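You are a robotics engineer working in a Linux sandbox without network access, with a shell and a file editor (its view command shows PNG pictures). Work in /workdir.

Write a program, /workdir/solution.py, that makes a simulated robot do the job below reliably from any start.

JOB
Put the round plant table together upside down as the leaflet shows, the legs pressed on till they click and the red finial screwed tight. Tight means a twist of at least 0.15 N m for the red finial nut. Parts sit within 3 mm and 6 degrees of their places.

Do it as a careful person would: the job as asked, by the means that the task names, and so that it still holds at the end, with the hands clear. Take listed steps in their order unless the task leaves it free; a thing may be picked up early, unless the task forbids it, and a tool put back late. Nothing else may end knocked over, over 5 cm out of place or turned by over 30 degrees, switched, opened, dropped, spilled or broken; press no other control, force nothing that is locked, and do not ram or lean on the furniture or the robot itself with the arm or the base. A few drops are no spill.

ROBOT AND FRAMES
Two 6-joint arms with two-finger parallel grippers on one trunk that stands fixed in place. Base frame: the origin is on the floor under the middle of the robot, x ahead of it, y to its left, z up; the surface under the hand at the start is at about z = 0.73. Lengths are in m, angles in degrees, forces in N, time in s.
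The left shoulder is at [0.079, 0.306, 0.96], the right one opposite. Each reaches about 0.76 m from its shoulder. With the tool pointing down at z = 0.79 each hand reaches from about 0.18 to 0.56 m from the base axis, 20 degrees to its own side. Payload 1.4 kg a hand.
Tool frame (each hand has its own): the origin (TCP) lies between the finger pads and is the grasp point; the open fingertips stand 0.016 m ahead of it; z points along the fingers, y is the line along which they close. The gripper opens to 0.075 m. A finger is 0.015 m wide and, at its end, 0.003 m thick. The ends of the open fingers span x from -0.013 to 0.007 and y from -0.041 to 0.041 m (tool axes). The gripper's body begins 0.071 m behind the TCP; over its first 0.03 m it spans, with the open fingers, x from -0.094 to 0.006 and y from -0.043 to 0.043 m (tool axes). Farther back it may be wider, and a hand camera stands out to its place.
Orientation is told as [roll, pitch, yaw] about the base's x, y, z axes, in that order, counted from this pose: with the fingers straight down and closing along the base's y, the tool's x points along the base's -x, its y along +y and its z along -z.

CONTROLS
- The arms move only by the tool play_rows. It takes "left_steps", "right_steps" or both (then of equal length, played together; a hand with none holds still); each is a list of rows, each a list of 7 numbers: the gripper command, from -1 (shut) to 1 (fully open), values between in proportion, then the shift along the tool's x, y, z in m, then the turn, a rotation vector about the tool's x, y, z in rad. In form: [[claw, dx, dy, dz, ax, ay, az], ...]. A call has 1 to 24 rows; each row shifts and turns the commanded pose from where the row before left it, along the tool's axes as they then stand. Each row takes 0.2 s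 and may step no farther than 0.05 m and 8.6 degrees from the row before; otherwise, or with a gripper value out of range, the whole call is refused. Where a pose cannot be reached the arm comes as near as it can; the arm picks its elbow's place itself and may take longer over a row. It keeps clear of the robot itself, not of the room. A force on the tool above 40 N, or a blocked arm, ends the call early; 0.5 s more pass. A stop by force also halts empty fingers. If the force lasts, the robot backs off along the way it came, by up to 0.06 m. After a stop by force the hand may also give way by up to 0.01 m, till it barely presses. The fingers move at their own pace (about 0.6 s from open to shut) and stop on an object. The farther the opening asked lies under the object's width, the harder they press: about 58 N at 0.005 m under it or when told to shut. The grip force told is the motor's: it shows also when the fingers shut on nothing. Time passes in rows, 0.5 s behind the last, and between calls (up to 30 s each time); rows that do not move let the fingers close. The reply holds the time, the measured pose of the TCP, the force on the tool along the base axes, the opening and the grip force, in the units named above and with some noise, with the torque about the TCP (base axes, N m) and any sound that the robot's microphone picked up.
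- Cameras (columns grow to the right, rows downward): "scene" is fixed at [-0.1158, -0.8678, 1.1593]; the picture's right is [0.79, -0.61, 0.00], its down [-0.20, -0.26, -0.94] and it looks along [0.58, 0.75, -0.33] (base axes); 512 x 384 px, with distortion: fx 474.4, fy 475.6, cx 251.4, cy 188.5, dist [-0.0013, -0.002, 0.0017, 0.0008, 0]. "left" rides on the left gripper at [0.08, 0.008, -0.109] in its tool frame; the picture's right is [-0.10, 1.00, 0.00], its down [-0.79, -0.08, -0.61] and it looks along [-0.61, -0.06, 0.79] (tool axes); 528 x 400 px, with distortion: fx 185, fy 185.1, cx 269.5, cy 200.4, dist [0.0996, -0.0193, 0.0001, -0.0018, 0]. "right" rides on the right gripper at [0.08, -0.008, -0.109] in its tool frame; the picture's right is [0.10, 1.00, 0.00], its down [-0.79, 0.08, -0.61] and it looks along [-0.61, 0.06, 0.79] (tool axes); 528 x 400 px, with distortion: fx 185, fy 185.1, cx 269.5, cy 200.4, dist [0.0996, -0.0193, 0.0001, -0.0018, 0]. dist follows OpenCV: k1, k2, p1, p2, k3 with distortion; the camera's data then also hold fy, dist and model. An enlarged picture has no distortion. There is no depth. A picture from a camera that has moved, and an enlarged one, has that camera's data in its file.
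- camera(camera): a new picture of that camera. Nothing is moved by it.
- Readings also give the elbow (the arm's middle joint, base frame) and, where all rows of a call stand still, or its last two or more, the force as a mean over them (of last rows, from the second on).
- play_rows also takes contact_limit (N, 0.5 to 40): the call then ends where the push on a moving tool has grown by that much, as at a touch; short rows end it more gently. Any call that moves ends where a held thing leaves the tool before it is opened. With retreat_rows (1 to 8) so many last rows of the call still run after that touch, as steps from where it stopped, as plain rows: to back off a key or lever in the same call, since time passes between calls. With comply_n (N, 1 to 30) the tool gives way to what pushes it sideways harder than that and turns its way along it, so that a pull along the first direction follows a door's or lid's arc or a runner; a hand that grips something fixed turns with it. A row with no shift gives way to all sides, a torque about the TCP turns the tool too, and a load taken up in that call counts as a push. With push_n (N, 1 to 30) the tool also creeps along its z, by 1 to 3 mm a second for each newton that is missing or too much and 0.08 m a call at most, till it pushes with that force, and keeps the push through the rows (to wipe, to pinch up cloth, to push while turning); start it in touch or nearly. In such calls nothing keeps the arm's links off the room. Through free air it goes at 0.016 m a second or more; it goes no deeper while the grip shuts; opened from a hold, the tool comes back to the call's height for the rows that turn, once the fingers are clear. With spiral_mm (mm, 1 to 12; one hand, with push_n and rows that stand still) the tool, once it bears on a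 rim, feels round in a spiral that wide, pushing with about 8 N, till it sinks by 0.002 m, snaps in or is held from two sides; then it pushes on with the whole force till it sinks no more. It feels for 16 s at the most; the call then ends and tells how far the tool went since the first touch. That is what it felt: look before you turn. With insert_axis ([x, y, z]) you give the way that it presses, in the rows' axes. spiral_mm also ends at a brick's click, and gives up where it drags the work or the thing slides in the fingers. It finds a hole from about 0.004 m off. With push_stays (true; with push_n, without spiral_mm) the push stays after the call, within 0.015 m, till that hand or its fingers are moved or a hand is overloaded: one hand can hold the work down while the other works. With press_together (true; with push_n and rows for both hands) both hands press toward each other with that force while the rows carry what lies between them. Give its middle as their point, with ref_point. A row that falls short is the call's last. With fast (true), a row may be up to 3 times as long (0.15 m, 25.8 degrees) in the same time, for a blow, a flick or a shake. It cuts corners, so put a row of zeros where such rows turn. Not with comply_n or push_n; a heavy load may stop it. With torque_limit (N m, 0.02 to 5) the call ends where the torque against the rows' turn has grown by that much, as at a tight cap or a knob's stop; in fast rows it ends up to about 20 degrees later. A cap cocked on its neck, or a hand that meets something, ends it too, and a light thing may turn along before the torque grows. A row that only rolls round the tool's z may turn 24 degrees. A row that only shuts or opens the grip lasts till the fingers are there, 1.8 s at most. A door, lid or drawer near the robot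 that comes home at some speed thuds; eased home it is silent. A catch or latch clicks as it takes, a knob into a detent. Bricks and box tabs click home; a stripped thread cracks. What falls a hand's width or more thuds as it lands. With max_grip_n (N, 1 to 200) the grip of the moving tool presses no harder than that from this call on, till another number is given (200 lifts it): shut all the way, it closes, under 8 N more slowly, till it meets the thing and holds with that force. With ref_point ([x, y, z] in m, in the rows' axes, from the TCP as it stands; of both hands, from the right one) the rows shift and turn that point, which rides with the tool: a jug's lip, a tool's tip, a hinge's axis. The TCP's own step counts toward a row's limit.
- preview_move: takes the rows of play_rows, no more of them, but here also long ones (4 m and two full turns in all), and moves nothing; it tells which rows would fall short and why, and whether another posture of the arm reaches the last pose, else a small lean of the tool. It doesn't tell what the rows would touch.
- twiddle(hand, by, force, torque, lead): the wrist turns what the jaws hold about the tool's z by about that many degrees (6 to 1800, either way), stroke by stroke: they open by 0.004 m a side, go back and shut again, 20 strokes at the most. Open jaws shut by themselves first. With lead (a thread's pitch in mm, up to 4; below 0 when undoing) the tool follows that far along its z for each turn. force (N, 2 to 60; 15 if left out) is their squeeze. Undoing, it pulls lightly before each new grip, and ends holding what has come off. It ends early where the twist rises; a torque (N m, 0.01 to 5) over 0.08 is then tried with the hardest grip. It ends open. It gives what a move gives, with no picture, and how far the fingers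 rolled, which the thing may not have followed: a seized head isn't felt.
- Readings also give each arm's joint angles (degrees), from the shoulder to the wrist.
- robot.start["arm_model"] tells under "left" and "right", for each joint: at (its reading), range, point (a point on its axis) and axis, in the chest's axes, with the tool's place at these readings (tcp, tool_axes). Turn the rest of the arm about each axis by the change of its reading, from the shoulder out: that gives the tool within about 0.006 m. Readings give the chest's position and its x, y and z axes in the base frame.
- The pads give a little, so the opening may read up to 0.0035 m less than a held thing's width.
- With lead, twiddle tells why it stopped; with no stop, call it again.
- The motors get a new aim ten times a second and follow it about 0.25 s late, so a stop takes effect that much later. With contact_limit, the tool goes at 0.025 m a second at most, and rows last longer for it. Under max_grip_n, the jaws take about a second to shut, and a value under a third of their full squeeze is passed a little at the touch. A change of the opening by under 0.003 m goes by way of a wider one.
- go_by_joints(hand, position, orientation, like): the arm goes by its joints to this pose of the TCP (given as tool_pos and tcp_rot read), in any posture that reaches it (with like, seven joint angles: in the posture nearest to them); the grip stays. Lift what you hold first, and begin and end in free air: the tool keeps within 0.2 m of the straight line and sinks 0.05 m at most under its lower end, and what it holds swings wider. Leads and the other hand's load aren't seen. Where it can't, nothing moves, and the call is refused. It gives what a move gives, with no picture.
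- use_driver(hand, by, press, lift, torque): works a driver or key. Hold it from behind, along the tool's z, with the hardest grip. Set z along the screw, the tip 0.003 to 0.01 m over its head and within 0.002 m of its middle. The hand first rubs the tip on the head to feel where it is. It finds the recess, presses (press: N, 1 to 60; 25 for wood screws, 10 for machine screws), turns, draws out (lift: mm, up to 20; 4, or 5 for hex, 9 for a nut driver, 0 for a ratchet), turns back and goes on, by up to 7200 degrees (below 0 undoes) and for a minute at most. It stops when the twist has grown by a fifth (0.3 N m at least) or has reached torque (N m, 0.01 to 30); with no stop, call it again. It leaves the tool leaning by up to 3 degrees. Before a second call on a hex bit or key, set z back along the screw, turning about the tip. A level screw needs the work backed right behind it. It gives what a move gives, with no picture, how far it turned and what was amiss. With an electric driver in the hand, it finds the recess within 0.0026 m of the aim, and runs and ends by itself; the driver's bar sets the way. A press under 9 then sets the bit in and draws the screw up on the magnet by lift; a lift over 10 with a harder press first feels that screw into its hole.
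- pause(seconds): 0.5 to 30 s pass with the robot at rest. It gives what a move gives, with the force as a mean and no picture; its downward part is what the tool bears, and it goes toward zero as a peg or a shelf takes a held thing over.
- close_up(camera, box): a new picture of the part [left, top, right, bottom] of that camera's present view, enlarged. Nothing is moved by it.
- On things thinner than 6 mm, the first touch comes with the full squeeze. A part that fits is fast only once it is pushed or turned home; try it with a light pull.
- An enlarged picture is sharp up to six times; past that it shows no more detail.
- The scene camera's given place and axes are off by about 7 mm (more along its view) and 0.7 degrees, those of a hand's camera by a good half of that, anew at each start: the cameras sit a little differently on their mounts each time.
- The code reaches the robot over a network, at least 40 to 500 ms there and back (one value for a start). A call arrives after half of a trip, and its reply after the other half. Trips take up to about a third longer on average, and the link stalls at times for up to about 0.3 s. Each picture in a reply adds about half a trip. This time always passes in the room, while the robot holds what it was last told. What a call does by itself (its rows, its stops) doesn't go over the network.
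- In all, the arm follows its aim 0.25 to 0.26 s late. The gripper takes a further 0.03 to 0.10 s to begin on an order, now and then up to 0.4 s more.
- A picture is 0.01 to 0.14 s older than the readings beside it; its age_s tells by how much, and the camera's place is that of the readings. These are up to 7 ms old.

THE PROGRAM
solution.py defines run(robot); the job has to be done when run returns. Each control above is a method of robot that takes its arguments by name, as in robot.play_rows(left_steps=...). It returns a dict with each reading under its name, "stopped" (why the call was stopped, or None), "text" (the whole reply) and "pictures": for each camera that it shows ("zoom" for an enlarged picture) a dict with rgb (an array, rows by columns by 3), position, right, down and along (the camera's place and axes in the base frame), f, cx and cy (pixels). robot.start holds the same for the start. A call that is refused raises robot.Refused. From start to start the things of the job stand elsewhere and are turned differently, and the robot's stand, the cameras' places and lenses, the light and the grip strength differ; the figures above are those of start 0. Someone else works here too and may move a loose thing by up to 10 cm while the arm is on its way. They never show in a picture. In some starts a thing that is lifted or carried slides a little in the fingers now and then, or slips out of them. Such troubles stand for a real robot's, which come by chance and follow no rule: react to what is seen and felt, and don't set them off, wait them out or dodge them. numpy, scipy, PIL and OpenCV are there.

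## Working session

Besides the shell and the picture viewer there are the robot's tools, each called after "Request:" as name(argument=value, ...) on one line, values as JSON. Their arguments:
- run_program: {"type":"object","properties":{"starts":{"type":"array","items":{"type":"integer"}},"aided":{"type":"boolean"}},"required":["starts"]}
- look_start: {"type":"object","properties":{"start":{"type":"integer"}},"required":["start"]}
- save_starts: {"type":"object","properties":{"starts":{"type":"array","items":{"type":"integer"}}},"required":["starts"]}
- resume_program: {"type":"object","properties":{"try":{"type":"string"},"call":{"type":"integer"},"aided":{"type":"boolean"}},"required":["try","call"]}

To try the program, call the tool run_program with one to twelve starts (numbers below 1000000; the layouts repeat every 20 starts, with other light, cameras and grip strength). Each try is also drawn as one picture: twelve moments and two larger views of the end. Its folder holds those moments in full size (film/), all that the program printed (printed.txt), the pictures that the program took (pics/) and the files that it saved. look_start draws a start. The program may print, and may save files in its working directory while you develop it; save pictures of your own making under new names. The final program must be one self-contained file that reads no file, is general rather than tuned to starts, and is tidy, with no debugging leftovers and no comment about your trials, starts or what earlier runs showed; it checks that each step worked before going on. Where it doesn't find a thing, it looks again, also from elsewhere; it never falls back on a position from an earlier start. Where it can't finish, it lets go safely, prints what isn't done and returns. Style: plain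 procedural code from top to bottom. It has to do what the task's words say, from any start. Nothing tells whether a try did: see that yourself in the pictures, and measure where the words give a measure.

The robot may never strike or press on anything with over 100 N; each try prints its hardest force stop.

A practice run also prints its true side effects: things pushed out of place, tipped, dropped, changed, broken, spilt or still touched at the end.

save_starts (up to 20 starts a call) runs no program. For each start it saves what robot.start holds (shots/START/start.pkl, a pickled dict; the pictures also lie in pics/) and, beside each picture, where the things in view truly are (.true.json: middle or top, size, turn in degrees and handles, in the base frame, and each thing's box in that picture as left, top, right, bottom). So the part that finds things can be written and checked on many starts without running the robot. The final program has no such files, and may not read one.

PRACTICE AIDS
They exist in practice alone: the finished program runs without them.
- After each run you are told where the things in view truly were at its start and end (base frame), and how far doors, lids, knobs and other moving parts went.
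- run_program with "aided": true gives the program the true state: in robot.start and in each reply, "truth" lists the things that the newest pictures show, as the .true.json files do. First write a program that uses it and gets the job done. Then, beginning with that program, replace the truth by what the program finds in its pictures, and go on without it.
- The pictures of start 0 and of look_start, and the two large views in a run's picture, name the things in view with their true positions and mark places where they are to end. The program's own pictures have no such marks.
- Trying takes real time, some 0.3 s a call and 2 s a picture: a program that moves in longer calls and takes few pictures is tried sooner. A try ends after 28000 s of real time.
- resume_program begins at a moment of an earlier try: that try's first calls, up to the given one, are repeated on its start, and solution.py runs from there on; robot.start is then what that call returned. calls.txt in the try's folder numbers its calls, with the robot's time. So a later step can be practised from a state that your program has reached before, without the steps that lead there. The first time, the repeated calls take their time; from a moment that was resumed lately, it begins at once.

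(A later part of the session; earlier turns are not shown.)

Request:
run_program(starts=[80,84,86,87,90,91,92,98,83,89], aided=true)

```text
start 80: the program ran to its end; ended at 964 s after 603 calls; force stops 0; side effects: none; picture: runs/023_start80/film.png
truly, at the start (base frame, m): walnut apron rail middle [0.58, -0.478, 0.751], turned 172.0 degrees; walnut bun foot middle [0.243, -0.015, 0.744], turned 17.0 degrees; walnut apron rail middle [0.548, -0.317, 0.754], turned 30.0 degrees; walnut bun foot middle [0.46, 0.361, 0.74], turned 6.0 degrees; walnut apron rail middle [0.443, -0.358, 0.754], turned 175.0 degrees; walnut bun foot middle [0.423, 0.18, 0.749], turned 14.0 degrees; walnut apron rail middle [0.578, -0.417, 0.751], turned 21.0 degrees; walnut bun foot middle [0.594, 0.216, 0.74], turned 19.0 degrees; stretcher with the stud middle [0.37, -0.355, 0.756], turned -90.0 degrees; stretcher with the middle hole middle [0.305, -0.355, 0.753], turned -90.0 degrees; turned table leg middle [0.49, 0.265, 0.817], turned -90.0 degrees; turned table leg middle [0.49, 0.203, 0.817], turned -90.0 degrees; turned table leg middle [0.49, 0.141, 0.817], turned -90.0 degrees; turned table leg middle [0.49, 0.079, 0.817], turned -90.0 degrees; red finial nut middle [0.259, 0.264, 0.748], turned -81.0 degrees; round plant table top middle [0.405, -0.09, 0.755], turned -90.0 degrees
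truly, at the end (base frame, m): walnut apron rail middle [0.346, -0.09, 0.77], turned -90.0 degrees; walnut bun foot middle [0.465, -0.029, 0.912], turned -95.0 degrees; walnut apron rail middle [0.405, -0.029, 0.77], turned 0.0 degrees; walnut bun foot middle [0.346, -0.149, 0.912], turned 6.0 degrees; walnut apron rail middle [0.465, -0.09, 0.77], turned -91.0 degrees; walnut bun foot middle [0.466, -0.149, 0.912], turned 13.0 degrees; walnut apron rail middle [0.406, -0.149, 0.77], turned 1.0 degrees; walnut bun foot middle [0.345, -0.029, 0.912], turned 20.0 degrees; stretcher with the stud middle [0.405, -0.089, 0.9], turned -135.0 degrees; stretcher with the middle hole middle [0.405, -0.089, 0.896], turned -45.0 degrees; turned table leg middle [0.465, -0.149, 0.833], turned -89.0 degrees; turned table leg middle [0.345, -0.149, 0.833], turned -75.0 degrees; turned table leg middle [0.465, -0.029, 0.833], turned -75.0 degrees; turned table leg middle [0.345, -0.029, 0.833], turned -105.0 degrees; red finial nut middle [0.405, -0.089, 0.911], turned -52.0 degrees
The table is put together.
calls 603 pics 136 real 1768 cpu 76 MB 246

start 84: the program ran to its end; ended at 884 s after 544 calls; force stops 0; side effects: none; picture: runs/023_start84/film.png
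truly, at the start (base frame, m): walnut apron rail middle [0.548, -0.333, 0.754], turned -92.0 degrees; walnut bun foot middle [0.346, 0.133, 0.749], turned 8.0 degrees; walnut apron rail middle [0.486, -0.247, 0.754], turned -163.0 degrees; walnut bun foot middle [0.582, 0.175, 0.74], turned 161.0 degrees; walnut apron rail middle [0.22, -0.239, 0.75], turned 18.0 degrees; walnut bun foot middle [0.498, 0.335, 0.74], turned 97.0 degrees; walnut apron rail middle [0.427, -0.481, 0.754], turned 114.0 degrees; walnut bun foot middle [0.258, 0.25, 0.749], turned 147.0 degrees; stretcher with the stud middle [0.37, -0.355, 0.756], turned -90.0 degrees; stretcher with the middle hole middle [0.309, -0.341, 0.753], turned 86.0 degrees; turned table leg middle [0.49, 0.265, 0.817], turned -90.0 degrees; turned table leg middle [0.49, 0.203, 0.817], turned -90.0 degrees; turned table leg middle [0.49, 0.141, 0.817], turned -90.0 degrees; turned table leg middle [0.49, 0.079, 0.817], turned -90.0 degrees; red finial nut middle [0.233, -0.024, 0.739], turned -3.0 degrees; round plant table top middle [0.405, -0.09, 0.755], turned -90.0 degrees
truly, at the end (base frame, m): walnut apron rail middle [0.345, -0.09, 0.77], turned -90.0 degrees; walnut bun foot middle [0.346, 0.133, 0.749], turned 8.0 degrees; walnut apron rail middle [0.406, -0.15, 0.77], turned -180.0 degrees; walnut bun foot middle [0.582, 0.175, 0.74], turned 161.0 degrees; walnut apron rail middle [0.465, -0.09, 0.77], turned 90.0 degrees; walnut bun foot middle [0.498, 0.335, 0.74], turned 97.0 degrees; walnut apron rail middle [0.405, -0.03, 0.77], turned 180.0 degrees; walnut bun foot middle [0.258, 0.25, 0.749], turned 147.0 degrees; stretcher with the stud middle [0.37, -0.355, 0.756], turned -90.0 degrees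; stretcher with the middle hole middle [0.309, -0.341, 0.753], turned 86.0 degrees; turned table leg middle [0.465, -0.15, 0.833], turned -61.0 degrees; turned table leg middle [0.345, -0.15, 0.833], turned 105.0 degrees; turned table leg middle [0.503, 0.122, 0.818], turned -91.0 degrees; turned table leg middle [0.465, -0.03, 0.833], turned -91.0 degrees; red finial nut middle [0.233, -0.024, 0.739], turned -3.0 degrees
Setback: the leg is not seen where it was
Setback: the leg is not seen where it was
Setback: the leg is not seen where it was
Setback: no leg is to be seen
Setback: no leg is to be seen
Setback: no leg is to be seen
Setback: no leg is to be seen
Setback: no leg is to be seen
Setback: no leg is to be seen
Setback: no leg is to be seen
Not done: leg, lower, upper, nut, tightening, foot, foot, foot, foot
calls 544 pics 241 real 1478 cpu 250 MB 278

start 86: the program ran to its end; ended at 1015 s after 675 calls; force stops 0; side effects: none; picture: runs/023_start86/film.png
truly, at the start (base frame, m): walnut apron rail middle [0.477, -0.279, 0.754], turned 99.0 degrees; walnut bun foot middle [0.577, 0.082, 0.74], turned -112.0 degrees; walnut apron rail middle [0.582, -0.457, 0.751], turned 12.0 degrees; walnut bun foot middle [0.543, 0.256, 0.749], turned 15.0 degrees; walnut apron rail middle [0.58, -0.241, 0.745], turned 103.0 degrees; walnut bun foot middle [0.404, 0.18, 0.749], turned 0.0 degrees; walnut apron rail middle [0.482, -0.387, 0.754], turned 5.0 degrees; walnut bun foot middle [0.203, 0.071, 0.74], turned -143.0 degrees; stretcher with the stud middle [0.37, -0.355, 0.756], turned -90.0 degrees; stretcher with the middle hole middle [0.305, -0.355, 0.753], turned -90.0 degrees; turned table leg middle [0.49, 0.265, 0.817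], turned -90.0 degrees; turned table leg middle [0.49, 0.203, 0.817], turned -90.0 degrees; turned table leg middle [0.49, 0.141, 0.817], turned -90.0 degrees; turned table leg middle [0.49, 0.079, 0.817], turned -90.0 degrees; red finial nut middle [0.29, 0.283, 0.748], turned -97.0 degrees; round plant table top middle [0.405, -0.09, 0.755], turned -90.0 degrees
truly, at the end (base frame, m): walnut apron rail middle [0.465, -0.092, 0.77], turned 89.0 degrees; walnut bun foot middle [0.466, -0.031, 0.912], turned -113.0 degrees; walnut apron rail middle [0.345, -0.09, 0.77], turned 89.0 degrees; walnut bun foot middle [0.346, -0.03, 0.912], turned -2.0 degrees; walnut apron rail middle [0.405, -0.151, 0.77], turned -1.0 degrees; walnut bun foot middle [0.345, -0.15, 0.912], turned 87.0 degrees; walnut apron rail middle [0.406, -0.031, 0.77], turned 0.0 degrees; walnut bun foot middle [0.464, -0.151, 0.912], turned -39.0 degrees; stretcher with the stud middle [0.405, -0.091, 0.9], turned 44.0 degrees; stretcher with the middle hole middle [0.406, -0.091, 0.896], turned -46.0 degrees; turned table leg middle [0.465, -0.151, 0.833], turned -76.0 degrees; turned table leg middle [0.345, -0.15, 0.833], turned 119.0 degrees; turned table leg middle [0.466, -0.031, 0.833], turned -78.0 degrees; turned table leg middle [0.346, -0.03, 0.833], turned 89.0 degrees; red finial nut middle [0.405, -0.091, 0.911], turned 139.0 degrees
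Setback: the leg does not go on
Setback: the lower slipped out of the fingers
Setback: the fingers do not get down to the nut
Setback: no grip leads the foot to its place
The table is put together.
calls 675 pics 143 real 1916 cpu 92 MB 252

start 87: the program ran to its end; ended at 784 s after 504 calls; force stops 0; side effects: none; picture: runs/023_start87/film.png
truly, at the start (base frame, m): walnut apron rail middle [0.22, 0.208, 0.75], turned 20.0 degrees; walnut bun foot middle [0.216, 0.482, 0.74], turned 172.0 degrees; walnut apron rail middle [0.444, -0.047, 0.753], turned 127.0 degrees; walnut bun foot middle [0.573, 0.531, 0.74], turned 18.0 degrees; walnut apron rail middle [0.458, 0.197, 0.754], turned 164.0 degrees; walnut bun foot middle [0.223, 0.388, 0.74], turned 37.0 degrees; walnut apron rail middle [0.686, -0.001, 0.745], turned 126.0 degrees; walnut bun foot middle [0.572, 0.364, 0.74], turned 18.0 degrees; stretcher with the stud middle [0.37, 0.095, 0.756], turned -90.0 degrees; stretcher with the middle hole middle [0.305, 0.095, 0.753], turned -90.0 degrees; turned table leg middle [0.49, 0.715, 0.817], turned -90.0 degrees; turned table leg middle [0.49, 0.653, 0.817], turned -90.0 degrees; turned table leg middle [0.49, 0.591, 0.817], turned -90.0 degrees; turned table leg middle [0.49, 0.529, 0.817], turned -90.0 degrees; red finial nut middle [0.277, 0.62, 0.748], turned -27.0 degrees; round plant table top middle [0.405, 0.36, 0.755], turned -90.0 degrees
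truly, at the end (base frame, m): walnut apron rail middle [0.465, 0.36, 0.77], turned 90.0 degrees; walnut bun foot middle [0.464, 0.3, 0.912], turned -98.0 degrees; walnut apron rail middle [0.345, 0.36, 0.77], turned -90.0 degrees; walnut bun foot middle [0.344, 0.301, 0.912], turned 17.0 degrees; walnut apron rail middle [0.405, 0.42, 0.77], turned -180.0 degrees; walnut bun foot middle [0.465, 0.42, 0.912], turned -160.0 degrees; walnut apron rail middle [0.405, 0.3, 0.77], turned -180.0 degrees; walnut bun foot middle [0.345, 0.42, 0.912], turned 18.0 degrees; stretcher with the stud middle [0.405, 0.36, 0.9], turned 45.0 degrees; stretcher with the middle hole middle [0.405, 0.359, 0.896], turned -45.0 degrees; turned table leg middle [0.345, 0.3, 0.833], turned -90.0 degrees; turned table leg middle [0.345, 0.42, 0.833], turned -90.0 degrees; turned table leg middle [0.465, 0.3, 0.833], turned -90.0 degrees; turned table leg middle [0.465, 0.42, 0.833], turned -90.0 degrees; red finial nut middle [0.405, 0.36, 0.911], turned 51.0 degrees; round plant table top middle [0.405, 0.36, 0.755], turned -90.0 degrees
The table is put together.
calls 504 pics 121 real 1449 cpu 81 MB 240

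start 90: the program ran to its end; ended at 859 s after 569 calls; force stops 0; side effects: none; picture: runs/023_start90/film.png
truly, at the start (base frame, m): walnut apron rail middle [0.424, -0.305, 0.754], turned -80.0 degrees; walnut bun foot middle [0.297, 0.187, 0.749], turned 85.0 degrees; walnut apron rail middle [0.567, -0.505, 0.751], turned -28.0 degrees; walnut bun foot middle [0.578, 0.242, 0.74], turned -5.0 degrees; walnut apron rail middle [0.227, -0.332, 0.75], turned -38.0 degrees; walnut bun foot middle [0.579, 0.111, 0.74], turned -61.0 degrees; walnut apron rail middle [0.603, -0.375, 0.745], turned 84.0 degrees; walnut bun foot middle [0.353, 0.283, 0.749], turned -129.0 degrees; stretcher with the stud middle [0.37, -0.355, 0.756], turned -90.0 degrees; stretcher with the middle hole middle [0.305, -0.355, 0.753], turned -90.0 degrees; turned table leg middle [0.49, 0.265, 0.817], turned -90.0 degrees; turned table leg middle [0.49, 0.203, 0.817], turned -90.0 degrees; turned table leg middle [0.49, 0.141, 0.817], turned -90.0 degrees; turned table leg middle [0.49, 0.079, 0.817], turned -90.0 degrees; red finial nut middle [0.226, 0.0, 0.739], turned -175.0 degrees; round plant table top middle [0.405, -0.09, 0.755], turned -90.0 degrees
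truly, at the end (base frame, m): walnut apron rail middle [0.464, -0.09, 0.77], turned -90.0 degrees; walnut bun foot middle [0.465, -0.149, 0.912], turned 41.0 degrees; walnut apron rail middle [0.404, -0.03, 0.77], turned 0.0 degrees; walnut bun foot middle [0.464, -0.029, 0.912], turned -7.0 degrees; walnut apron rail middle [0.344, -0.09, 0.77], turned 90.0 degrees; walnut bun foot middle [0.344, -0.03, 0.912], turned -61.0 degrees; walnut apron rail middle [0.405, -0.15, 0.77], turned -180.0 degrees; walnut bun foot middle [0.344, -0.15, 0.912], turned -114.0 degrees; stretcher with the stud middle [0.404, -0.09, 0.9], turned 45.0 degrees; stretcher with the middle hole middle [0.404, -0.09, 0.896], turned -45.0 degrees; turned table leg middle [0.464, -0.149, 0.833], turned -75.0 degrees; turned table leg middle [0.344, -0.15, 0.833], turned 120.0 degrees; turned table leg middle [0.464, -0.029, 0.833], turned -89.0 degrees; turned table leg middle [0.344, -0.03, 0.833], turned 45.0 degrees; red finial nut middle [0.404, -0.09, 0.911], turned 41.0 degrees; yellow cloth middle [0.56, 0.429, 0.746], its own corners [[0.547, 0.525, 0.731], [0.475, 0.428, 0.731], [0.547, 0.339, 0.738], [0.656, 0.505, 0.732]], 30% lying open
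Setback: the right arm was out of reach
Setback: the fingers do not get down to the rail
Setback: the right arm was out of reach
The table is put together.
calls 569 pics 134 real 1573 cpu 76 MB 238

start 91: the program ran to its end; ended at 790 s after 539 calls; force stops 0; side effects: none; picture: runs/023_start91/film.png
truly, at the start (base frame, m): walnut apron rail middle [0.211, -0.339, 0.745], turned -98.0 degrees; walnut bun foot middle [0.394, 0.224, 0.749], turned -53.0 degrees; walnut apron rail middle [0.485, -0.448, 0.754], turned 87.0 degrees; walnut bun foot middle [0.475, 0.336, 0.74], turned 177.0 degrees; walnut apron rail middle [0.552, -0.328, 0.754], turned 175.0 degrees; walnut bun foot middle [0.58, 0.007, 0.74], turned -62.0 degrees; walnut apron rail middle [0.573, -0.466, 0.751], turned 175.0 degrees; walnut bun foot middle [0.276, 0.247, 0.749], turned -47.0 degrees; stretcher with the stud middle [0.37, -0.355, 0.756], turned -90.0 degrees; stretcher with the middle hole middle [0.305, -0.355, 0.753], turned -90.0 degrees; turned table leg middle [0.49, 0.265, 0.817], turned -90.0 degrees; turned table leg middle [0.49, 0.203, 0.817], turned -90.0 degrees; turned table leg middle [0.49, 0.141, 0.817], turned -90.0 degrees; turned table leg middle [0.49, 0.079, 0.817], turned -90.0 degrees; red finial nut middle [0.584, -0.04, 0.739], turned 179.0 degrees; round plant table top middle [0.405, -0.09, 0.755], turned -90.0 degrees
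truly, at the end (base frame, m): walnut apron rail middle [0.465, -0.09, 0.77], turned -90.0 degrees; walnut bun foot middle [0.345, -0.15, 0.912], turned -52.0 degrees; walnut apron rail middle [0.406, -0.03, 0.77], turned 180.0 degrees; walnut bun foot middle [0.465, -0.03, 0.912], turned 25.0 degrees; walnut apron rail middle [0.405, -0.149, 0.77], turned 180.0 degrees; walnut bun foot middle [0.346, -0.029, 0.912], turned -63.0 degrees; walnut apron rail middle [0.345, -0.09, 0.77], turned -90.0 degrees; walnut bun foot middle [0.465, -0.15, 0.912], turned -47.0 degrees; stretcher with the stud middle [0.405, -0.09, 0.9], turned -136.0 degrees; stretcher with the middle hole middle [0.404, -0.09, 0.896], turned -45.0 degrees; turned table leg middle [0.465, -0.15, 0.833], turned -74.0 degrees; turned table leg middle [0.345, -0.149, 0.833], turned -74.0 degrees; turned table leg middle [0.465, -0.03, 0.833], turned -76.0 degrees; turned table leg middle [0.345, -0.029, 0.833], turned -90.0 degrees; red finial nut middle [0.405, -0.09, 0.911], turned -166.0 degrees
The table is put together.
calls 539 pics 129 real 1493 cpu 100 MB 241

start 92: the program ran to its end; ended at 1283 s after 756 calls; force stops 0; side effects: none; picture: runs/023_start92/film.png
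truly, at the start (base frame, m): walnut apron rail middle [0.49, -0.32, 0.754], turned -114.0 degrees; walnut bun foot middle [0.42, 0.227, 0.749], turned 143.0 degrees; walnut apron rail middle [0.337, -0.359, 0.745], turned -85.0 degrees; walnut bun foot middle [0.43, 0.324, 0.743], turned -70.0 degrees; walnut apron rail middle [0.721, -0.381, 0.745], turned -144.0 degrees; walnut bun foot middle [0.489, 0.244, 0.749], turned -140.0 degrees; walnut apron rail middle [0.525, -0.465, 0.754], turned 0.0 degrees; walnut bun foot middle [0.673, 0.178, 0.74], turned -165.0 degrees; stretcher with the stud middle [0.384, -0.244, 0.748], turned 177.0 degrees; stretcher with the middle hole middle [0.397, -0.381, 0.753], turned 85.0 degrees; turned table leg middle [0.59, 0.265, 0.817], turned -90.0 degrees; turned table leg middle [0.59, 0.203, 0.817], turned -90.0 degrees; turned table leg middle [0.59, 0.141, 0.817], turned -90.0 degrees; turned table leg middle [0.59, 0.079, 0.817], turned -90.0 degrees; red finial nut middle [0.486, 0.365, 0.739], turned -147.0 degrees; round plant table top middle [0.505, -0.09, 0.755], turned -90.0 degrees
truly, at the end (base frame, m): walnut apron rail middle [0.507, -0.03, 0.77], turned -180.0 degrees; walnut bun foot middle [0.566, -0.151, 0.912], turned 141.0 degrees; walnut apron rail middle [0.566, -0.091, 0.77], turned -91.0 degrees; walnut bun foot middle [0.566, -0.031, 0.912], turned 123.0 degrees; walnut apron rail middle [0.446, -0.09, 0.77], turned -91.0 degrees; walnut bun foot middle [0.446, -0.15, 0.912], turned 10.0 degrees; walnut apron rail middle [0.506, -0.15, 0.77], turned -1.0 degrees; walnut bun foot middle [0.447, -0.03, 0.912], turned -165.0 degrees; stretcher with the stud middle [0.506, -0.09, 0.9],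 turned -136.0 degrees; stretcher with the middle hole middle [0.506, -0.09, 0.896], turned 134.0 degrees; turned table leg middle [0.565, -0.151, 0.833], turned -166.0 degrees; turned table leg middle [0.567, -0.031, 0.833], turned -60.0 degrees; turned table leg middle [0.445, -0.15, 0.833], turned -91.0 degrees; turned table leg middle [0.447, -0.03, 0.833], turned -91.0 degrees; red finial nut middle [0.506, -0.09, 0.911], turned -129.0 degrees
Setback: no grip leads the upper to its place
Setback: the fingers do not get down to the foot
Setback: the fingers do not get down to the foot
Setback: the fingers do not get down to the foot
The table is put together.
calls 756 pics 170 real 2084 cpu 124 MB 279

start 98: the program ran to its end; ended at 1362 s after 845 calls; force stops 0; side effects: none; picture: runs/023_start98/film.png
truly, at the start (base frame, m): walnut apron rail middle [0.574, -0.234, 0.75], turned 121.0 degrees; walnut bun foot middle [0.315, 0.303, 0.749], turned -40.0 degrees; walnut apron rail middle [0.42, -0.463, 0.754], turned 90.0 degrees; walnut bun foot middle [0.58, 0.099, 0.74], turned -23.0 degrees; walnut apron rail middle [0.431, -0.346, 0.754], turned 110.0 degrees; walnut bun foot middle [0.332, 0.232, 0.749], turned -105.0 degrees; walnut apron rail middle [0.487, -0.364, 0.754], turned 83.0 degrees; walnut bun foot middle [0.582, -0.069, 0.74], turned 32.0 degrees; stretcher with the stud middle [0.548, -0.436, 0.748], turned -77.0 degrees; stretcher with the middle hole middle [0.305, -0.355, 0.753], turned -90.0 degrees; turned table leg middle [0.49, 0.265, 0.817], turned -90.0 degrees; turned table leg middle [0.49, 0.203, 0.817], turned -90.0 degrees; turned table leg middle [0.49, 0.141, 0.817], turned -90.0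 degrees; turned table leg middle [0.49, 0.079, 0.817], turned -90.0 degrees; red finial nut middle [0.443, 0.089, 0.748], turned -161.0 degrees; round plant table top middle [0.405, -0.09, 0.755], turned -90.0 degrees
truly, at the end (base frame, m): walnut apron rail middle [0.344, -0.09, 0.77], turned 89.0 degrees; walnut bun foot middle [0.463, -0.15, 0.912], turned 65.0 degrees; walnut apron rail middle [0.405, -0.03, 0.77], turned -180.0 degrees; walnut bun foot middle [0.344, -0.149, 0.912], turned -23.0 degrees; walnut apron rail middle [0.464, -0.09, 0.77], turned -90.0 degrees; walnut bun foot middle [0.344, -0.029, 0.912], turned 2.0 degrees; walnut apron rail middle [0.404, -0.15, 0.77], turned 0.0 degrees; walnut bun foot middle [0.464, -0.03, 0.912], turned 33.0 degrees; stretcher with the stud middle [0.404, -0.089, 0.9], turned 44.0 degrees; stretcher with the middle hole middle [0.404, -0.09, 0.896], turned -46.0 degrees; turned table leg middle [0.464, -0.15, 0.833], turned 150.0 degrees; turned table leg middle [0.344, -0.149, 0.833], turned -89.0 degrees; turned table leg middle [0.464, -0.03, 0.833], turned -90.0 degrees; turned table leg middle [0.344, -0.029, 0.833], turned 90.0 degrees; red finial nut middle [0.404, -0.089, 0.911], turned -96.0 degrees
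Setback: the fingers do not get down to the foot
Setback: the foot does not go on
Setback: the fingers do not get down to the foot
Setback: the fingers do not get down to the foot
Setback: the foot does not go on
The table is put together.
calls 845 pics 162 real 2426 cpu 138 MB 244

start 83: the program ran to its end; ended at 1322 s after 772 calls; force stops 1, the hardest at 40 N; side effects: none; picture: runs/023_start83/film.png
truly, at the start (base frame, m): walnut apron rail middle [0.579, -0.245, 0.745], turned -90.0 degrees; walnut bun foot middle [0.564, 0.217, 0.744], turned 25.0 degrees; walnut apron rail middle [0.529, -0.516, 0.736], turned 16.0 degrees; walnut bun foot middle [0.536, 0.161, 0.749], turned 0.0 degrees; walnut apron rail middle [0.576, -0.425, 0.736], turned -93.0 degrees; walnut bun foot middle [0.313, 0.076, 0.749], turned 53.0 degrees; walnut apron rail middle [0.363, -0.247, 0.754], turned 10.0 degrees; walnut bun foot middle [0.443, 0.203, 0.749], turned -171.0 degrees; stretcher with the stud middle [0.206, -0.263, 0.739], turned 88.0 degrees; stretcher with the middle hole middle [0.353, -0.396, 0.746], turned -124.0 degrees; turned table leg middle [0.49, 0.265, 0.817], turned -90.0 degrees; turned table leg middle [0.49, 0.203, 0.817], turned -90.0 degrees; turned table leg middle [0.49, 0.141, 0.817], turned -90.0 degrees; turned table leg middle [0.49, 0.079, 0.817], turned -90.0 degrees; red finial nut middle [0.352, 0.368, 0.739], turned 99.0 degrees; round plant table top middle [0.405, -0.09, 0.755], turned -90.0 degrees
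truly, at the end (base frame, m): walnut apron rail middle [0.405, -0.151, 0.77], turned 1.0 degrees; walnut bun foot middle [0.343, -0.032, 0.912], turned -7.0 degrees; walnut apron rail middle [0.403, -0.032, 0.77], turned 1.0 degrees; walnut bun foot middle [0.463, -0.031, 0.912], turned 27.0 degrees; walnut apron rail middle [0.344, -0.093, 0.77], turned 91.0 degrees; walnut bun foot middle [0.465, -0.151, 0.912], turned -97.0 degrees; walnut apron rail middle [0.464, -0.091, 0.77], turned 91.0 degrees; walnut bun foot middle [0.345, -0.153, 0.912], turned 10.0 degrees; stretcher with the stud middle [0.404, -0.092, 0.9], turned 45.0 degrees; stretcher with the middle hole middle [0.404, -0.092, 0.896], turned 135.0 degrees; turned table leg middle [0.465, -0.151, 0.833], turned -74.0 degrees; turned table leg middle [0.345, -0.152, 0.833], turned -179.0 degrees; turned table leg middle [0.463, -0.031, 0.833], turned -89.0 degrees; turned table leg middle [0.343, -0.032, 0.833], turned 47.0 degrees; red finial nut middle [0.404, -0.092, 0.911], turned 123.0 degrees; yellow cloth middle [0.56, 0.429, 0.746], its own corners [[0.547, 0.525, 0.731], [0.475, 0.428, 0.731], [0.547, 0.339, 0.738], [0.656, 0.505, 0.732]], 30% lying open
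Setback: the right arm was stopped in row 1 (right hand): the force on the tool passed its limit at 40 N (the readings are from after the stop); the commanded pose is now the measured one
Setback: the upper does not go on
Setback: the fingers do not get down to the nut
The table is put together.
calls 772 pics 183 real 2287 cpu 172 MB 269

start 89: the program ran to its end; ended at 928 s after 668 calls; force stops 0; side effects: none; picture: runs/023_start89/film.png
truly, at the start (base frame, m): walnut apron rail middle [0.458, 0.103, 0.754], turned 137.0 degrees; walnut bun foot middle [0.316, 0.555, 0.749], turned -14.0 degrees; walnut apron rail middle [0.546, 0.155, 0.754], turned -89.0 degrees; walnut bun foot middle [0.578, 0.513, 0.74], turned -109.0 degrees; walnut apron rail middle [0.266, 0.095, 0.754], turned -95.0 degrees; walnut bun foot middle [0.433, 0.617, 0.749], turned -31.0 degrees; walnut apron rail middle [0.429, -0.039, 0.754], turned -84.0 degrees; walnut bun foot middle [0.28, 0.627, 0.749], turned 4.0 degrees; stretcher with the stud middle [0.219, 0.154, 0.739], turned -90.0 degrees; stretcher with the middle hole middle [0.567, -0.008, 0.746], turned -29.0 degrees; turned table leg middle [0.49, 0.715, 0.817], turned -90.0 degrees; turned table leg middle [0.49, 0.653, 0.817], turned -90.0 degrees; turned table leg middle [0.49, 0.591, 0.817], turned -90.0 degrees; turned table leg middle [0.49, 0.529, 0.817], turned -90.0 degrees; red finial nut middle [0.216, 0.58, 0.739], turned -140.0 degrees; round plant table top middle [0.405, 0.36, 0.755], turned -90.0 degrees
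truly, at the end (base frame, m): walnut apron rail middle [0.404, 0.42, 0.77], turned 178.0 degrees; walnut bun foot middle [0.464, 0.418, 0.912], turned 14.0 degrees; walnut apron rail middle [0.401, 0.3, 0.77], turned -2.0 degrees; walnut bun foot middle [0.34, 0.302, 0.912], turned -110.0 degrees; walnut apron rail middle [0.462, 0.358, 0.77], turned -92.0 degrees; walnut bun foot middle [0.46, 0.298, 0.912], turned -33.0 degrees; walnut apron rail middle [0.342, 0.361, 0.77], turned 88.0 degrees; walnut bun foot middle [0.344, 0.421, 0.912], turned 0.0 degrees; stretcher with the stud middle [0.402, 0.36, 0.9], turned 43.0 degrees; stretcher with the middle hole middle [0.402, 0.36, 0.896], turned -47.0 degrees; turned table leg middle [0.341, 0.302, 0.833], turned -90.0 degrees; turned table leg middle [0.344, 0.422, 0.833], turned -92.0 degrees; turned table leg middle [0.46, 0.298, 0.833], turned -95.0 degrees; turned table leg middle [0.464, 0.418, 0.833], turned -91.0 degrees; red finial nut middle [0.402, 0.36, 0.911], turned -62.0 degrees; round plant table top middle [0.402, 0.36, 0.755], turned -92.0 degrees
Setback: the upper does not go on
Setback: the fingers missed the foot
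The table is put together.
calls 668 pics 158 real 1774 cpu 104 MB 258
```

```bash
cd /workdir; grep -n -E "=====|SETBACK|forget|search|find" runs/023_start84/notes.txt | cut -c1-200 | sed -n 20,75p; cat src/f_find.py
```

```text
301:220 276s SETBACK the leg is not seen where it was
302:220 276s ===== leg <490.8 80.9 740.9 yaw 0.1 tilt 1.1>
310:226 287s SETBACK the leg is not seen where it was
311:226 287s ===== leg <492.8 138.4 739.9 yaw 2.4 tilt 3.9>
321:233 295s forget leg <492.8 138.4 739.9 yaw 2.4 tilt 3.9> True
322:233 295s SETBACK the leg is not seen where it was
328:236 295s find leg <777.7 447.3 729.3 yaw 0.1 tilt 0.5> False 0.622 19.9 0.188 0.378 0.857 0
329:236 295s find leg <707.2 503.3 731.8 yaw -0.1 tilt 0.5> False 0.573 23.5 0.489 0.452 1 0
330:236 295s find leg <774.7 442.2 729.8 yaw 0.2 tilt 0.5> False 0.619 19.8 0.185 0.405 0.85 0
331:236 295s find leg <770.4 434.8 730.5 yaw 1.0 tilt 0.4> False 0.612 20.2 0.197 0.324 0.843 0
332:236 295s find leg <789.3 428.4 729.7 yaw -0.1 tilt 0.3> False 0.443 14.6 0.346 0.579 0.864 0
333:236 295s find leg <781.4 451.7 728.9 yaw -0.3 tilt 1.0> False 0.639 21.1 0.204 0.378 0.857 0
334:236 295s find leg <696.4 512.0 732.5 yaw -1.1 tilt 0.9> False 0.537 14 0.389 0.448 0.786 0
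335:236 295s find leg <736.9 511.6 732.2 yaw -0.4 tilt 0.9> False 0.414 15.3 0.51 0.595 1 0
336:236 295s find leg <760.0 411.7 732.5 yaw -0.6 tilt 1.1> False 0.595 18.4 0.22 0.361 0.786 0
337:236 295s find leg <769.6 505.8 732.1 yaw -0.5 tilt 0.5> False 0.562 20.8 0.29 0.429 1 0
338:236 295s find leg <662.7 463.0 729.6 yaw -0.2 tilt 0.9> False 0.667 17.3 0.212 0.464 0.486 0
339:236 295s find leg <759.9 430.7 730.6 yaw 0.7 tilt 0.5> False 0.61 20.1 0.00671 0.526 0.921 0
340:236 295s find leg <747.8 385.5 733.9 yaw -0.5 tilt 1.5> False 0.612 17.7 0.231 0.412 0.75 0
341:236 295s find leg <714.5 461.7 731.3 yaw -0.6 tilt 1.2> False 0.442 18.1 0.342 0.587 1 0
342:236 295s find leg <708.6 507.5 731.2 yaw 0.0 tilt 0.6> False 0.558 22.3 0.483 0.463 0.993 0
343:236 295s find leg <756.1 493.4 732.9 yaw 0.7 tilt 1.8> False 0.443 17.3 0.37 0.524 1 0
344:236 295s find leg <713.1 317.2 728.7 yaw -0.6 tilt 2.0> False 0.585 16.4 0.193 0.548 0.593 0
345:236 295s find leg <754.6 400.5 733.5 yaw -0.5 tilt 1.2> False 0.593 18.4 0.225 0.417 0.771 0
346:236 295s find leg <672.7 436.5 730.0 yaw -0.3 tilt 1.7> False 0.495 16.3 0.276 0.421 0.886 0
347:236 295s find leg <770.8 484.3 732.3 yaw -0.5 tilt 0.5> False 0.573 22.3 0.0358 0.405 1 0
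348:236 295s search [leg]
353:238 300s find leg <777.7 447.3 729.3 yaw 0.1 tilt 0.5> False 0.622 19.9 0.188 0.378 0.857 0
354:238 300s find leg <707.2 503.3 731.8 yaw -0.1 tilt 0.5> False 0.573 23.5 0.489 0.452 1 0
355:238 300s find leg <774.7 442.2 729.8 yaw 0.2 tilt 0.5> False 0.619 19.8 0.185 0.405 0.85 0
356:238 300s find leg <770.4 434.8 730.5 yaw 1.0 tilt 0.4> False 0.612 20.2 0.197 0.324 0.843 0
357:238 300s find leg <789.3 428.4 729.7 yaw -0.1 tilt 0.3> False 0.443 14.6 0.346 0.579 0.864 0
358:238 300s find leg <781.4 451.7 728.9 yaw -0.3 tilt 1.0> False 0.639 21.1 0.204 0.378 0.857 0
359:238 300s find leg <696.4 512.0 732.5 yaw -1.1 tilt 0.9> False 0.537 14 0.389 0.448 0.786 0
360:238 300s find leg <736.9 511.6 732.2 yaw -0.4 tilt 0.9> False 0.414 15.3 0.51 0.595 1 0
361:238 300s find leg <760.0 411.7 732.5 yaw -0.6 tilt 1.1> False 0.595 18.4 0.22 0.361 0.786 0
362:238 300s find leg <769.6 505.8 732.1 yaw -0.5 tilt 0.5> False 0.562 20.8 0.29 0.429 1 0
363:238 300s find leg <662.7 463.0 729.6 yaw -0.2 tilt 0.9> False 0.667 17.3 0.212 0.464 0.486 0
364:238 300s find leg <759.9 430.7 730.6 yaw 0.7 tilt 0.5> False 0.61 20.1 0.00671 0.526 0.921 0
365:238 300s find leg <747.8 385.5 733.9 yaw -0.5 tilt 1.5> False 0.612 17.7 0.231 0.412 0.75 0
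366:238 300s find leg <714.5 461.7 731.3 yaw -0.6 tilt 1.2> False 0.442 18.1 0.342 0.587 1 0
367:238 300s find leg <708.6 507.5 731.2 yaw 0.0 tilt 0.6> False 0.558 22.3 0.483 0.463 0.993 0
368:238 300s find leg <756.1 493.4 732.9 yaw 0.7 tilt 1.8> False 0.443 17.3 0.37 0.524 1 0
369:238 300s find leg <713.1 317.2 728.7 yaw -0.6 tilt 2.0> False 0.585 16.4 0.193 0.548 0.593 0
370:238 300s find leg <754.6 400.5 733.5 yaw -0.5 tilt 1.2> False 0.593 18.4 0.225 0.417 0.771 0
371:238 300s find leg <672.7 436.5 730.0 yaw -0.3 tilt 1.7> False 0.495 16.3 0.276 0.421 0.886 0
372:238 300s find leg <770.8 484.3 732.3 yaw -0.5 tilt 0.5> False 0.573 22.3 0.0358 0.405 1 0
373:238 300s search [leg]
378:240 305s find leg <777.7 447.3 729.3 yaw 0.1 tilt 0.5> False 0.622 19.9 0.188 0.378 0.857 0
379:240 305s find leg <706.4 500.5 731.4 yaw 0.1 tilt 0.3> False 0.528 20.6 0.448 0.413 1 0
380:240 305s find leg <774.7 442.2 729.8 yaw 0.2 tilt 0.5> False 0.619 19.8 0.185 0.405 0.85 0
381:240 305s find leg <770.4 434.8 730.5 yaw 1.0 tilt 0.4> False 0.612 20.2 0.197 0.324 0.843 0
382:240 305s find leg <789.3 428.4 729.7 yaw -0.1 tilt 0.3> False 0.443 14.6 0.346 0.579 0.864 0
383:240 305s find leg <781.4 451.7 728.9 yaw -0.3 tilt 1.0> False 0.639 21.1 0.204 0.378 0.857 0
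384:240 305s find leg <732.8 496.2 731.6 yaw 0.1 tilt 1.8> False 0.431 17.7 0.457 0.568 1 0
385:240 305s find leg <760.0 411.7 732.5 yaw -0.6 tilt 1.1> False 0.595 18.4 0.22 0.361 0.786 0


# -------------------------------------------------------------------------------------------- finding the loose parts

# Each material's colours lie on a line from its darkest to its brightest shade. An end of it is given as the logs of
# brightness, of red over green and of green over blue, where the table's top has TOP_COLOUR; the last number is the scatter.
TONES = dict(bench=((4.2, 0.225, 0.235), (5.5, 0.145, 0.155), 0.018), felt=((3.8, 0.03, 0.02), (5.3, 0, 0), 0.025),
             hand=((2.6, 0.125, 0.07), (5.6, 0.06, 0), 0.03), pine=((3.8, 0.3, 0.46), (5.4, 0.185, 0.225), 0.027),
             beech=((4.3, 0.31, 0.31), (5.4, 0.2, 0.17), 0.02), cherry=((4.0, 0.52, 0.46), (5.3, 0.34, 0.23), 0.038),
             walnut=((3.0, 0.45, 0.36), (4.85, 0.175, 0.05), 0.037), red=((3.1, 0.98, 0.39), (4.9, 0.66, 0.14), 0.07))
TOP_COLOUR = np.array([209, 167, 135])

AREA = np.array([(-0.25, -0.54), (0.39, 0.58)])
LOOSE = spread((6 * MM, 6 * MM, 3 * MM), (7 * DEG, 7 * DEG, 10 * DEG))


def colour_balance(world, view):
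    """The gains that take out a camera's brightness and colour cast, learnt when it first sees the table's top."""
    if view['camera'] not in world['gains']:
        rings = ring(np.array([[0.03], [0.07], [0.1]]), 0.016, np.arange(0, 360, 12) * DEG)
        points = apply(world['top']['T'], rings.reshape(-1, 3))
        points = points[in_sight(view, points, scenery(world))]
        if len(points) < 30:
            return world['gains'].get('scene', np.ones(3))
        world['gains'][view['camera']] = TOP_COLOUR / np.median(sample(view, project(view, points)[None])[0], axis=0)
    return world['gains'][view['camera']]


def material_maps(world, view):
    """For each material, a map from -1 to 1 of whether a pixel shows it; 0 where the robot or the leaflet is."""
    if 'maps' not in view:
        logs = np.log(cv2.GaussianBlur(view['rgb'], (0, 0), 0.7) * np.float32(colour_balance(world, view)) + 8)
        level, likely = logs.mean(-1), {}
        for name, (dark, bright, scatter) in TONES.items():
            nearest = level.clip(dark[0], bright[0])
            a, b = (logs[..., k - 1] - logs[..., k] - dark[k] - (nearest - dark[0]) / (bright[0] - dark[0])
                    * (bright[k] - dark[k]) for k in (1, 2))
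            variance = scatter ** 2 + 1.5 * np.exp(-2 * level)
            squares = ((a + b) ** 2 / 6 + (a - b) ** 2) / variance + ((level - nearest) / 0.1) ** 2
            likely[name] = (1 + squares / 8) ** -5 / variance
        pixels = np.stack(np.meshgrid(*[np.arange(1.5, size, 4) for size in view['size']]), -1)
        eye, rays = view['T'][:3, 3], pixel_rays(view, pixels)
        clear = cast(view['hands'] + world['fixtures'], eye, rays.reshape(-1, 3))[3].reshape(pixels.shape[:2]) < 0
        lands = eye + rays * ((eye[2] - BENCH_Z - 0.02) / np.maximum(-rays[..., 2:], 0.01))
        beyond = np.any(np.abs(apply(inverse(world['board']['T']), lands)[..., :2] - AREA.mean(0)) > np.ptp(AREA, axis=0) / 2, -1)
        clear, beyond = (cv2.resize(np.float32(mask), level.shape[::-1]) for mask in (clear, beyond))
        view['maps'] = {name: (2 * likely[name] / (sum(likely.values()) + 0.3) - 1) * clear
                        for name in set(MATERIALS.values())}
        # The floor has the colour of walnut: patches that lie mostly beyond the work area tell nothing.
        _, patches = cv2.connectedComponents(np.uint8(view['maps']['walnut'] > 0))
        floor = np.bincount(patches.ravel(), beyond.ravel()) > 0.5 * np.bincount(patches.ravel())
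        view['maps']['walnut'][floor[patches] & (patches > 0)] = 0
    return view['maps']


def unexplained(world, view, material, bodies):
    """A view's map of a material, blank where these bodies account for it or may hide it."""
    shown = material_maps(world, view)[material].copy()
    for body in bodies:
        alike = MATERIALS.get(body['kind'], 'beech') == material
        if alike or body is not world['top']:
            outline = cv2.convexHull(project(view, points_of(body)).clip(-999, 1999).round().astype(np.int32))
            covered = cv2.dilate(cv2.fillConvexPoly(np.zeros(shown.shape, np.uint8), outline, 1), np.ones((3, 3)))
            shown[(covered > 0) & ((shown < 0) | alike)] = 0
    return shown


def read_map(view, shown, pixels):
    columns, rows = np.moveaxis(pixels.round().clip(0, view['size'] - 1).astype(int), -1, 0)
    return shown[rows, columns] * in_frame(view, pixels)


def ground_under(world, points):
    """The points, set down on the bench, the board or the table's top."""
    local = apply(inverse(world['board']['T']), points)[..., :2]
    heights = BENCH_Z + BOARD_HEIGHT * np.all(np.abs(local) < (0.15, 0.4), -1) + 16 * MM * (length(local) < 0.115)
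    return points * [1, 1, 0] + heights[..., None] * Z


def bench_grid(world, spacing):
    """Points on the board and on the bench round it."""
    grid = np.meshgrid(np.arange(*AREA[:, 0], spacing), np.arange(*AREA[:, 1], spacing), [0])
    return ground_under(world, apply(world['board']['T'], np.stack(grid, -1).reshape(-1, 3)))


def shown_area(view, T, kind):
    """About how large a part looks from a camera, in square metres, for one pose or many."""
    size = np.ptp(POINTS[kind], axis=0)
    way = unit(np.einsum('...ji,...j->...i', T[..., :3, :3], T[..., :3, 3] - view['T'][:3, 3]))
    if kind in ROUND:
        way = np.stack([length(way[..., :2]), 0 * way[..., 1], 0.8 * way[..., 2]], -1)
    return np.abs(way) @ (size.prod() / size)


def colour_gain(views, maps, kind, poses, count=40):
    """For each pose of a part, how much of its colour it would explain in the views, less where it is not shown."""
    few = POINTS[kind][np.random.default_rng(0).permutation(len(POINTS[kind]))[:count]]
    points = spread_out(poses, MIDDLES[kind] + (0.75 if kind in SMALL else 0.92) * (few - MIDDLES[kind]))
    return sum(np.maximum(read_map(view, shown, project(view, points)).mean(1), -0.5) * shown_area(view, poses, kind)
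               * np.minimum(resolution(view, poses[:, :3, 3]), 1.0) for view, shown in zip(views, maps))


def propose_poses(views, maps, grid, kind, stance):
    """Poses in which a part, resting on the grid in this stance, would cover its own colour in the views."""
    up, raised = stance
    flat = shifted(resting_pose(kind, up, 0), raised * MM * Z)
    count = 1 if kind in ROUND and up[2] else int(length(apply(flat, POINTS[kind])[:, :2]).max() / 0.0025)
    yaws = np.arange(count * (2 if kind == 'leg' and not up[2] else 1)) * np.pi / count
    middles = grid + apply(flat, MIDDLES[kind])
    shown = [read_map(view, cv2.dilate(shown, np.ones((3, 3))), project(view, middles)) for view, shown in zip(views, maps)]
    spots = grid[np.sum(shown, 0) > 0.3]
    poses = np.tile(np.array([pose(rotation=turn(yaw * Z)) @ flat for yaw in yaws]), (len(spots), 1, 1))
    poses[:, :3, 3] += np.repeat(spots, len(yaws), 0)
    for probes, kept in ((8, 8000), (40, 1200), (120, 1200)):
        gain = colour_gain(views, maps, kind, poses, probes)
        poses = poses[np.argsort(-gain)[:min(kept, np.sum(gain > 0))]]
    return poses


def hole_support(views, part, others):
    """Above zero where the holes that should show in this pose stand out from the wood, below zero where they don't."""
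    total, rings = 0.0, ring(np.array([[0.35], [0.55], [0.75], [1.5]]), 0.0, np.arange(12) * 30 * DEG)
    for view, solid in itertools.product(views, part['solids']):
        if solid['paint'] == PAINT['hole']:
            points, eye = apply(part['T'], solid['middle'] + solid['radii'][1] * rings), view['T'][:3, 3]
            pixels, (depth, _, paint, _) = project(view, points), cast([part] + others + view['hands'], eye, unit(points[1] - eye))
            if np.all((paint == PAINT['hole']) & (depth > length(points[1] - eye) - MM) & in_frame(view, pixels)):
                *inside, around = np.log(sample(view, pixels).mean(-1).clip(0) + 5)
                contrast = np.minimum(np.abs(np.mean(inside, 0) - around), np.abs(np.mean(inside, 0) - np.median(around)))
                width = length(pixels[-1] - pixels[-1].mean(0)).min()
                total += np.clip((np.mean(contrast ** 2) ** 0.5 - 0.11) / 0.06, -1, 1) * np.clip((width - 1.5) / 3, 0, 1)
    return total


def stud_support(world, view, part, others):
    """Above zero where brass gleams at a stretcher's middle just if it should in this pose, else below zero."""
    spot = apply(part['T'], 12.5 * MM * Z)
    if MATERIALS[part['kind']] != 'cherry' or not in_sight(view, spot[None], others)[0]:
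        return 0.0
    disc = spot + ring(np.sqrt(np.arange(2, 64, 4))[:, None] * MM, 0.0, np.arange(24) * 15 * DEG) @ view['T'][:3, :3].T
    colours = sample(view, project(view, disc)).clip(0, 255)
    brass = (np.log(colours * colour_balance(world, view) + 8) @ [-1, 2, -1] > 0.2) | (colours.min(-1) > 225)
    due = -1 if part['kind'] == 'upper' else 1 if part['T'][:3, 2] @ unit(view['T'][:3, 3] - spot) > -0.3 else -0.5
    return due * np.clip(brass.mean() / 0.04 - 1, -1, 1) * np.clip(resolution(view, spot) - 0.5, 0, 1)


def judge(world, views, part, others):
    """Marks a fitted part: how much of it is in sight, whether its colour fills it, and ends at its outline."""
    material, middle = MATERIALS[part['kind']], middle_of(part)
    inner, filled, spilt = middle + 0.85 * (points_of(part) - middle), [[0]], [[0]]
    for view in views:
        filled.append(read_map(view, material_maps(world, view)[material], project(view, inner[in_sight(view, inner, others)])))
        edges = visible_edges(view, [part], others + view['hands'], 4)
        shown = unexplained(world, view, material, [body for body in others if body.get('kind') in POINTS])
        own = np.isin(edges['paint'], [solid['paint'] for solid in part['solids']]) @ [1, -1]
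        beside = edges['pixels'] + own[:, None] * edges['normals'] * (2 + 2 * resolution(view, middle))
        spilt.append(read_map(view, shown, beside[own != 0]) > 0.3)
    part.update(seen=max(map(len, filled)) / len(inner), colour=np.concatenate(filled).mean(),
                spill=np.concatenate(spilt).mean(), holes=hole_support(views, part, others))
    part['merit'] = (part['share'] + 0.3 * (part['creases'] + part['colour']) - part['spill'] + 0.25 * part['holes']
                     + 0.04 * is_flat(part) + 0.04 * (material == 'cherry') * part['T'][2, 2]
                     + 0.4 * sum(stud_support(world, view, part, others) for view in views))
    coloured = part['colour'] > 0 or material == 'beech' and part['share'] > 0.72 and part['count'] > 60
    part['good'] = part['share'] - part['spill'] > 0.55 and part['count'] > 6 and coloured and part['seen'] > 0.35
    return part


def fit_part(world, views, part, information, reach, others):
    """A copy of the part with its pose fitted to the views, from within reach (m) of where it is thought to be."""
    centre = pose(MIDDLES[part['kind']])
    views = [view for view in views if in_frame(view, project(view, points_of(part))).any()]
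    steps = search_steps(reach / MM * max([resolution(view, middle_of(part)) for view in views], default=0))
    fit = fit_pose(views, [part], others, part['T'] @ centre, information, steps[:1] + steps)
    return judge(world, views, make_body(part['kind'], fit['T'] @ inverse(centre), share=fit['share'], count=fit['count'],
                                         creases=fit['creases']), others)


def settled(part, others):
    """The pose in which a part comes to rest on what is under it, if its middle stays over the same spot."""
    middle, R, skin = middle_of(part), part['T'][:3, :3], SKINS[part['kind']] - MIDDLES[part['kind']]
    half = int(length(skin).max() / MM) + 2
    eye, steps = middle + 5 * Z, np.arange(-half, half + 1) * MM
    rays = unit(np.stack(np.meshgrid(steps, steps, [-5], indexing='ij'), -1).reshape(-1, 3))
    under = [dict(body, solids=[solid for solid in body['solids'] if solid['paint'] != PAINT['dowel']]) for body in others
             if body.get('kind') in ('board', 'top') or body.get('kind') in KIT and middle_of(body)[2] < middle[2] - 6 * MM]
    ground = np.maximum(eye[2] + cast(under, eye, rays)[0] * rays[:, 2], BENCH_Z).reshape(len(steps), -1)
    # Close to a step in the ground, either height may be the right one.
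    low, high, height = cv2.erode(ground / MM, np.ones((5, 5))), cv2.dilate(ground / MM, np.ones((3, 3))), middle[2] / MM
    for limit in np.array([12, 12, 12, 8, 6, 4, 2, 1]) * DEG:
        points = skin @ R.T / MM
        cells = tuple((points[:, :2].round().astype(int) + half).T)
        needed = np.clip(height + points[:, 2] - 0.3, low[cells], high[cells]) - points[:, 2]
        near = np.argsort(-needed - limit * length(points[:, :2]))[:400]
        rates = np.column_stack([np.ones(len(near)), points[near, 1], -points[near, 0]])
        height, *tilt = linprog([1, 0, 0], -rates, -needed[near], bounds=[(None, None)] + [(-limit, limit)] * 2).x
        R = turn([*tilt, 0]) @ R
        if length(tilt) < 0.3 * DEG:
            break
    return pose((*middle[:2], height * MM), R) @ pose(-MIDDLES[part['kind']])


def is_flat(part):
    return np.abs(part['T'][2, :3]).max() > np.cos(2.5 * DEG)


def freedom(part):
    """How well the pose of a resting part is known from a rough guess; one that leans has more play than a flat one."""
    tilt = (1 if is_flat(part) else 7 if part['kind'] in ROUND else 3) * DEG
    return spread((6 * MM, 6 * MM, MM), (tilt, tilt, 10 * DEG))


def fit_resting(world, views, part, information, others):
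    """Fits a part as it is guessed, and once more after letting it come to rest; the first fit has to be plainly better."""
    first = fit_part(world, views, part, information, 0.007, others)
    rested = dict(first, T=settled(first, others))
    first['merit'] -= np.interp(abs(middle_of(rested) - middle_of(first))[2], (MM, 4 * MM), (0.02, 0.12))
    return max(first, fit_part(world, views, rested, freedom(rested), 0.004, others), key=lambda fit: fit['merit'])


def missing_kinds(world):
    return [kind for kind, count in KIT.items() if sum(part['kind'] == kind for part in world['parts']) < count]


def find_parts(world, views):
    """Adds those missing parts that the views show, the plainest first."""
    for at in LEG_PEGS:
        guess = make_body('leg', world['board']['T'] @ pose(np.array([*at, 9]) * MM))
        if 'leg' in missing_kinds(world) and distances(resting_parts(world), middle_of(guess)) > 0.013:
            fit = fit_part(world, views, guess, spread(2 * MM, DEG), 0.004, scenery(world))
            note('peg', *[fit[k] for k in ('good', 'share', 'count', 'colour', 'spill', 'seen')])  # DEV
            world['parts'] += [dict(fit, measured=True)] * int(fit['good'])
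    for material in sorted({MATERIALS[kind] for kind in missing_kinds(world)}):
        maps = [unexplained(world, view, material, resting_parts(world) + [world['top']]) for view in views]
        groups = [dict(kind=kind, poses=propose_poses(views, maps, bench_grid(world, 5 * MM), kind, stance))
                  for kind in missing_kinds(world) if MATERIALS[kind] == material for stance in STANCES[kind]]
        for _ in range(20):
            for group in groups:
                group['gain'] = colour_gain(views, maps, group['kind'], group['poses'])
                group['middles'] = spread_out(group['poses'], MIDDLES[group['kind']][None])[:, 0]
            groups = [group for group in groups if group['kind'] in missing_kinds(world)
                      and np.any(group['gain'] > 0.07 * np.sort(np.ptp(POINTS[group['kind']], axis=0))[1:].prod())]
            if not groups:
                break
            first = max(groups, key=lambda group: group['gain'].max())
            spot, fits = first['middles'][first['gain'].argmax()], []
            for group in groups:
                gain = group['gain'] * (length(group['middles'] - spot) < 0.02) / first['gain'].max()
                if gain.max() > 0.7:
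                    guess = make_body(group['kind'], group['poses'][gain.argmax()])
                    fits.append(fit_resting(world, views, guess, freedom(guess), scenery(world)))
                    group['poses'] = group['poses'][length(group['middles'] - spot) > 0.012]
            best = max(fits, key=lambda fit: fit['good'] + fit['merit'])
            refuted = any(other['kind'] == best['kind'] and length(middle_of(other) - middle_of(best)) < 0.01
                          for other in world['mistaken'])
            note('find', best['kind'], best['T'], *[best[k] for k in ('good', 'share', 'count', 'colour', 'spill', 'seen', 'holes')])  # DEV
            if best['good'] and not refuted:
                world['parts'].append(best)
                maps = [unexplained(world, view, material, resting_parts(world) + [world['top']]) for view in views]


def find_leaflet(world, views):
    """Notes the leaflet on its easel behind the board as an obstacle; unseen, it is taken to stand at the board."""
    fits = []
    for y, x in itertools.product((0, -0.06, 0.06, -0.13, 0.13), (0.22, 0.18, 0.27)):
        T = world['board']['T'] @ pose((x, y, 0))
        fits.append(fit_pose(views, [dict(solids=LEAFLET, T=T)], scenery(world), T,
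                             spread((0.03, 0.03, 0.001), (0.002, 0.002, 6 * DEG)), [24, 12, 6, 3]))
        if fits[-1]['share'] > 0.75:
            break
    best = max(fits, key=lambda fit: fit['share'])
    note('leaflet', inverse(world['board']['T']) @ best['T'], best['share'], len(fits))  # DEV
    T = best['T'] if best['share'] > 0.4 else world['board']['T'] @ pose(0.19 * X)
    world['fixtures'].append(dict(solids=EASEL, T=T, berth=2 * MM))


def sight_quality(eyes, points):
    """From 0 to 1, how well a hand's camera tells what lies at the points: near and from above is best."""
    rays = points - eyes
    return np.clip(0.3 / length(rays), 0, 1) ** 2 * np.clip(0.3 - unit(rays)[..., 2], 0, 1)


def vantage(world, arm, points, worth):
    """The posture in which the arm's camera sees the points best, and its worth: worth(qualities) rates a view."""
    postures = world['random'].uniform((-90, -35, -50, 65, -45, -90), (90, 65, 55, 135, 45, 90), (3000, 6)) * DEG
    postures[:, 3] -= postures[:, 1] + postures[:, 2]
    postures = postures[room_in_joints(postures) > 3 * DEG]
    postures = postures[hand_pose(arm, postures)[:, 2, 3] > BENCH_Z + (0.2 if 'leg' in missing_kinds(world) else 0.1)]
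    cameras = hand_pose(arm, postures) @ arm['mount']
    right, down, along = np.moveaxis(spread_out(inverse(cameras), points), -1, 0)
    framed = (np.abs(right) < along) & (down > -0.8 * along) & (down < np.clip(np.abs(right) - 0.4 * along, -0.2 * along, 0.2 * along))
    qualities = framed * (along > 0.1) * sight_quality(cameras[:, None, :3, 3], points)
    ease = 1 - 0.25 * length((postures - arm['angles']) * LEVERS)
    best = np.argsort(-worth(qualities) * ease)[:150]
    best = best[clearance(arm, postures[best], carried_points(arm), obstacles(world, arm)) > 0.02][:12]
    for k in best:
        rays = points - cameras[k, :3, 3]
        qualities[k] *= cast(without(obstacles(world, arm), *world['unknown']), cameras[k, :3, 3], unit(rays))[0] > length(rays) - 0.03
    return max(((worth(qualities[k]) * ease[k], postures[k]) for k in best), key=lambda pair: pair[0], default=(0, None))
```

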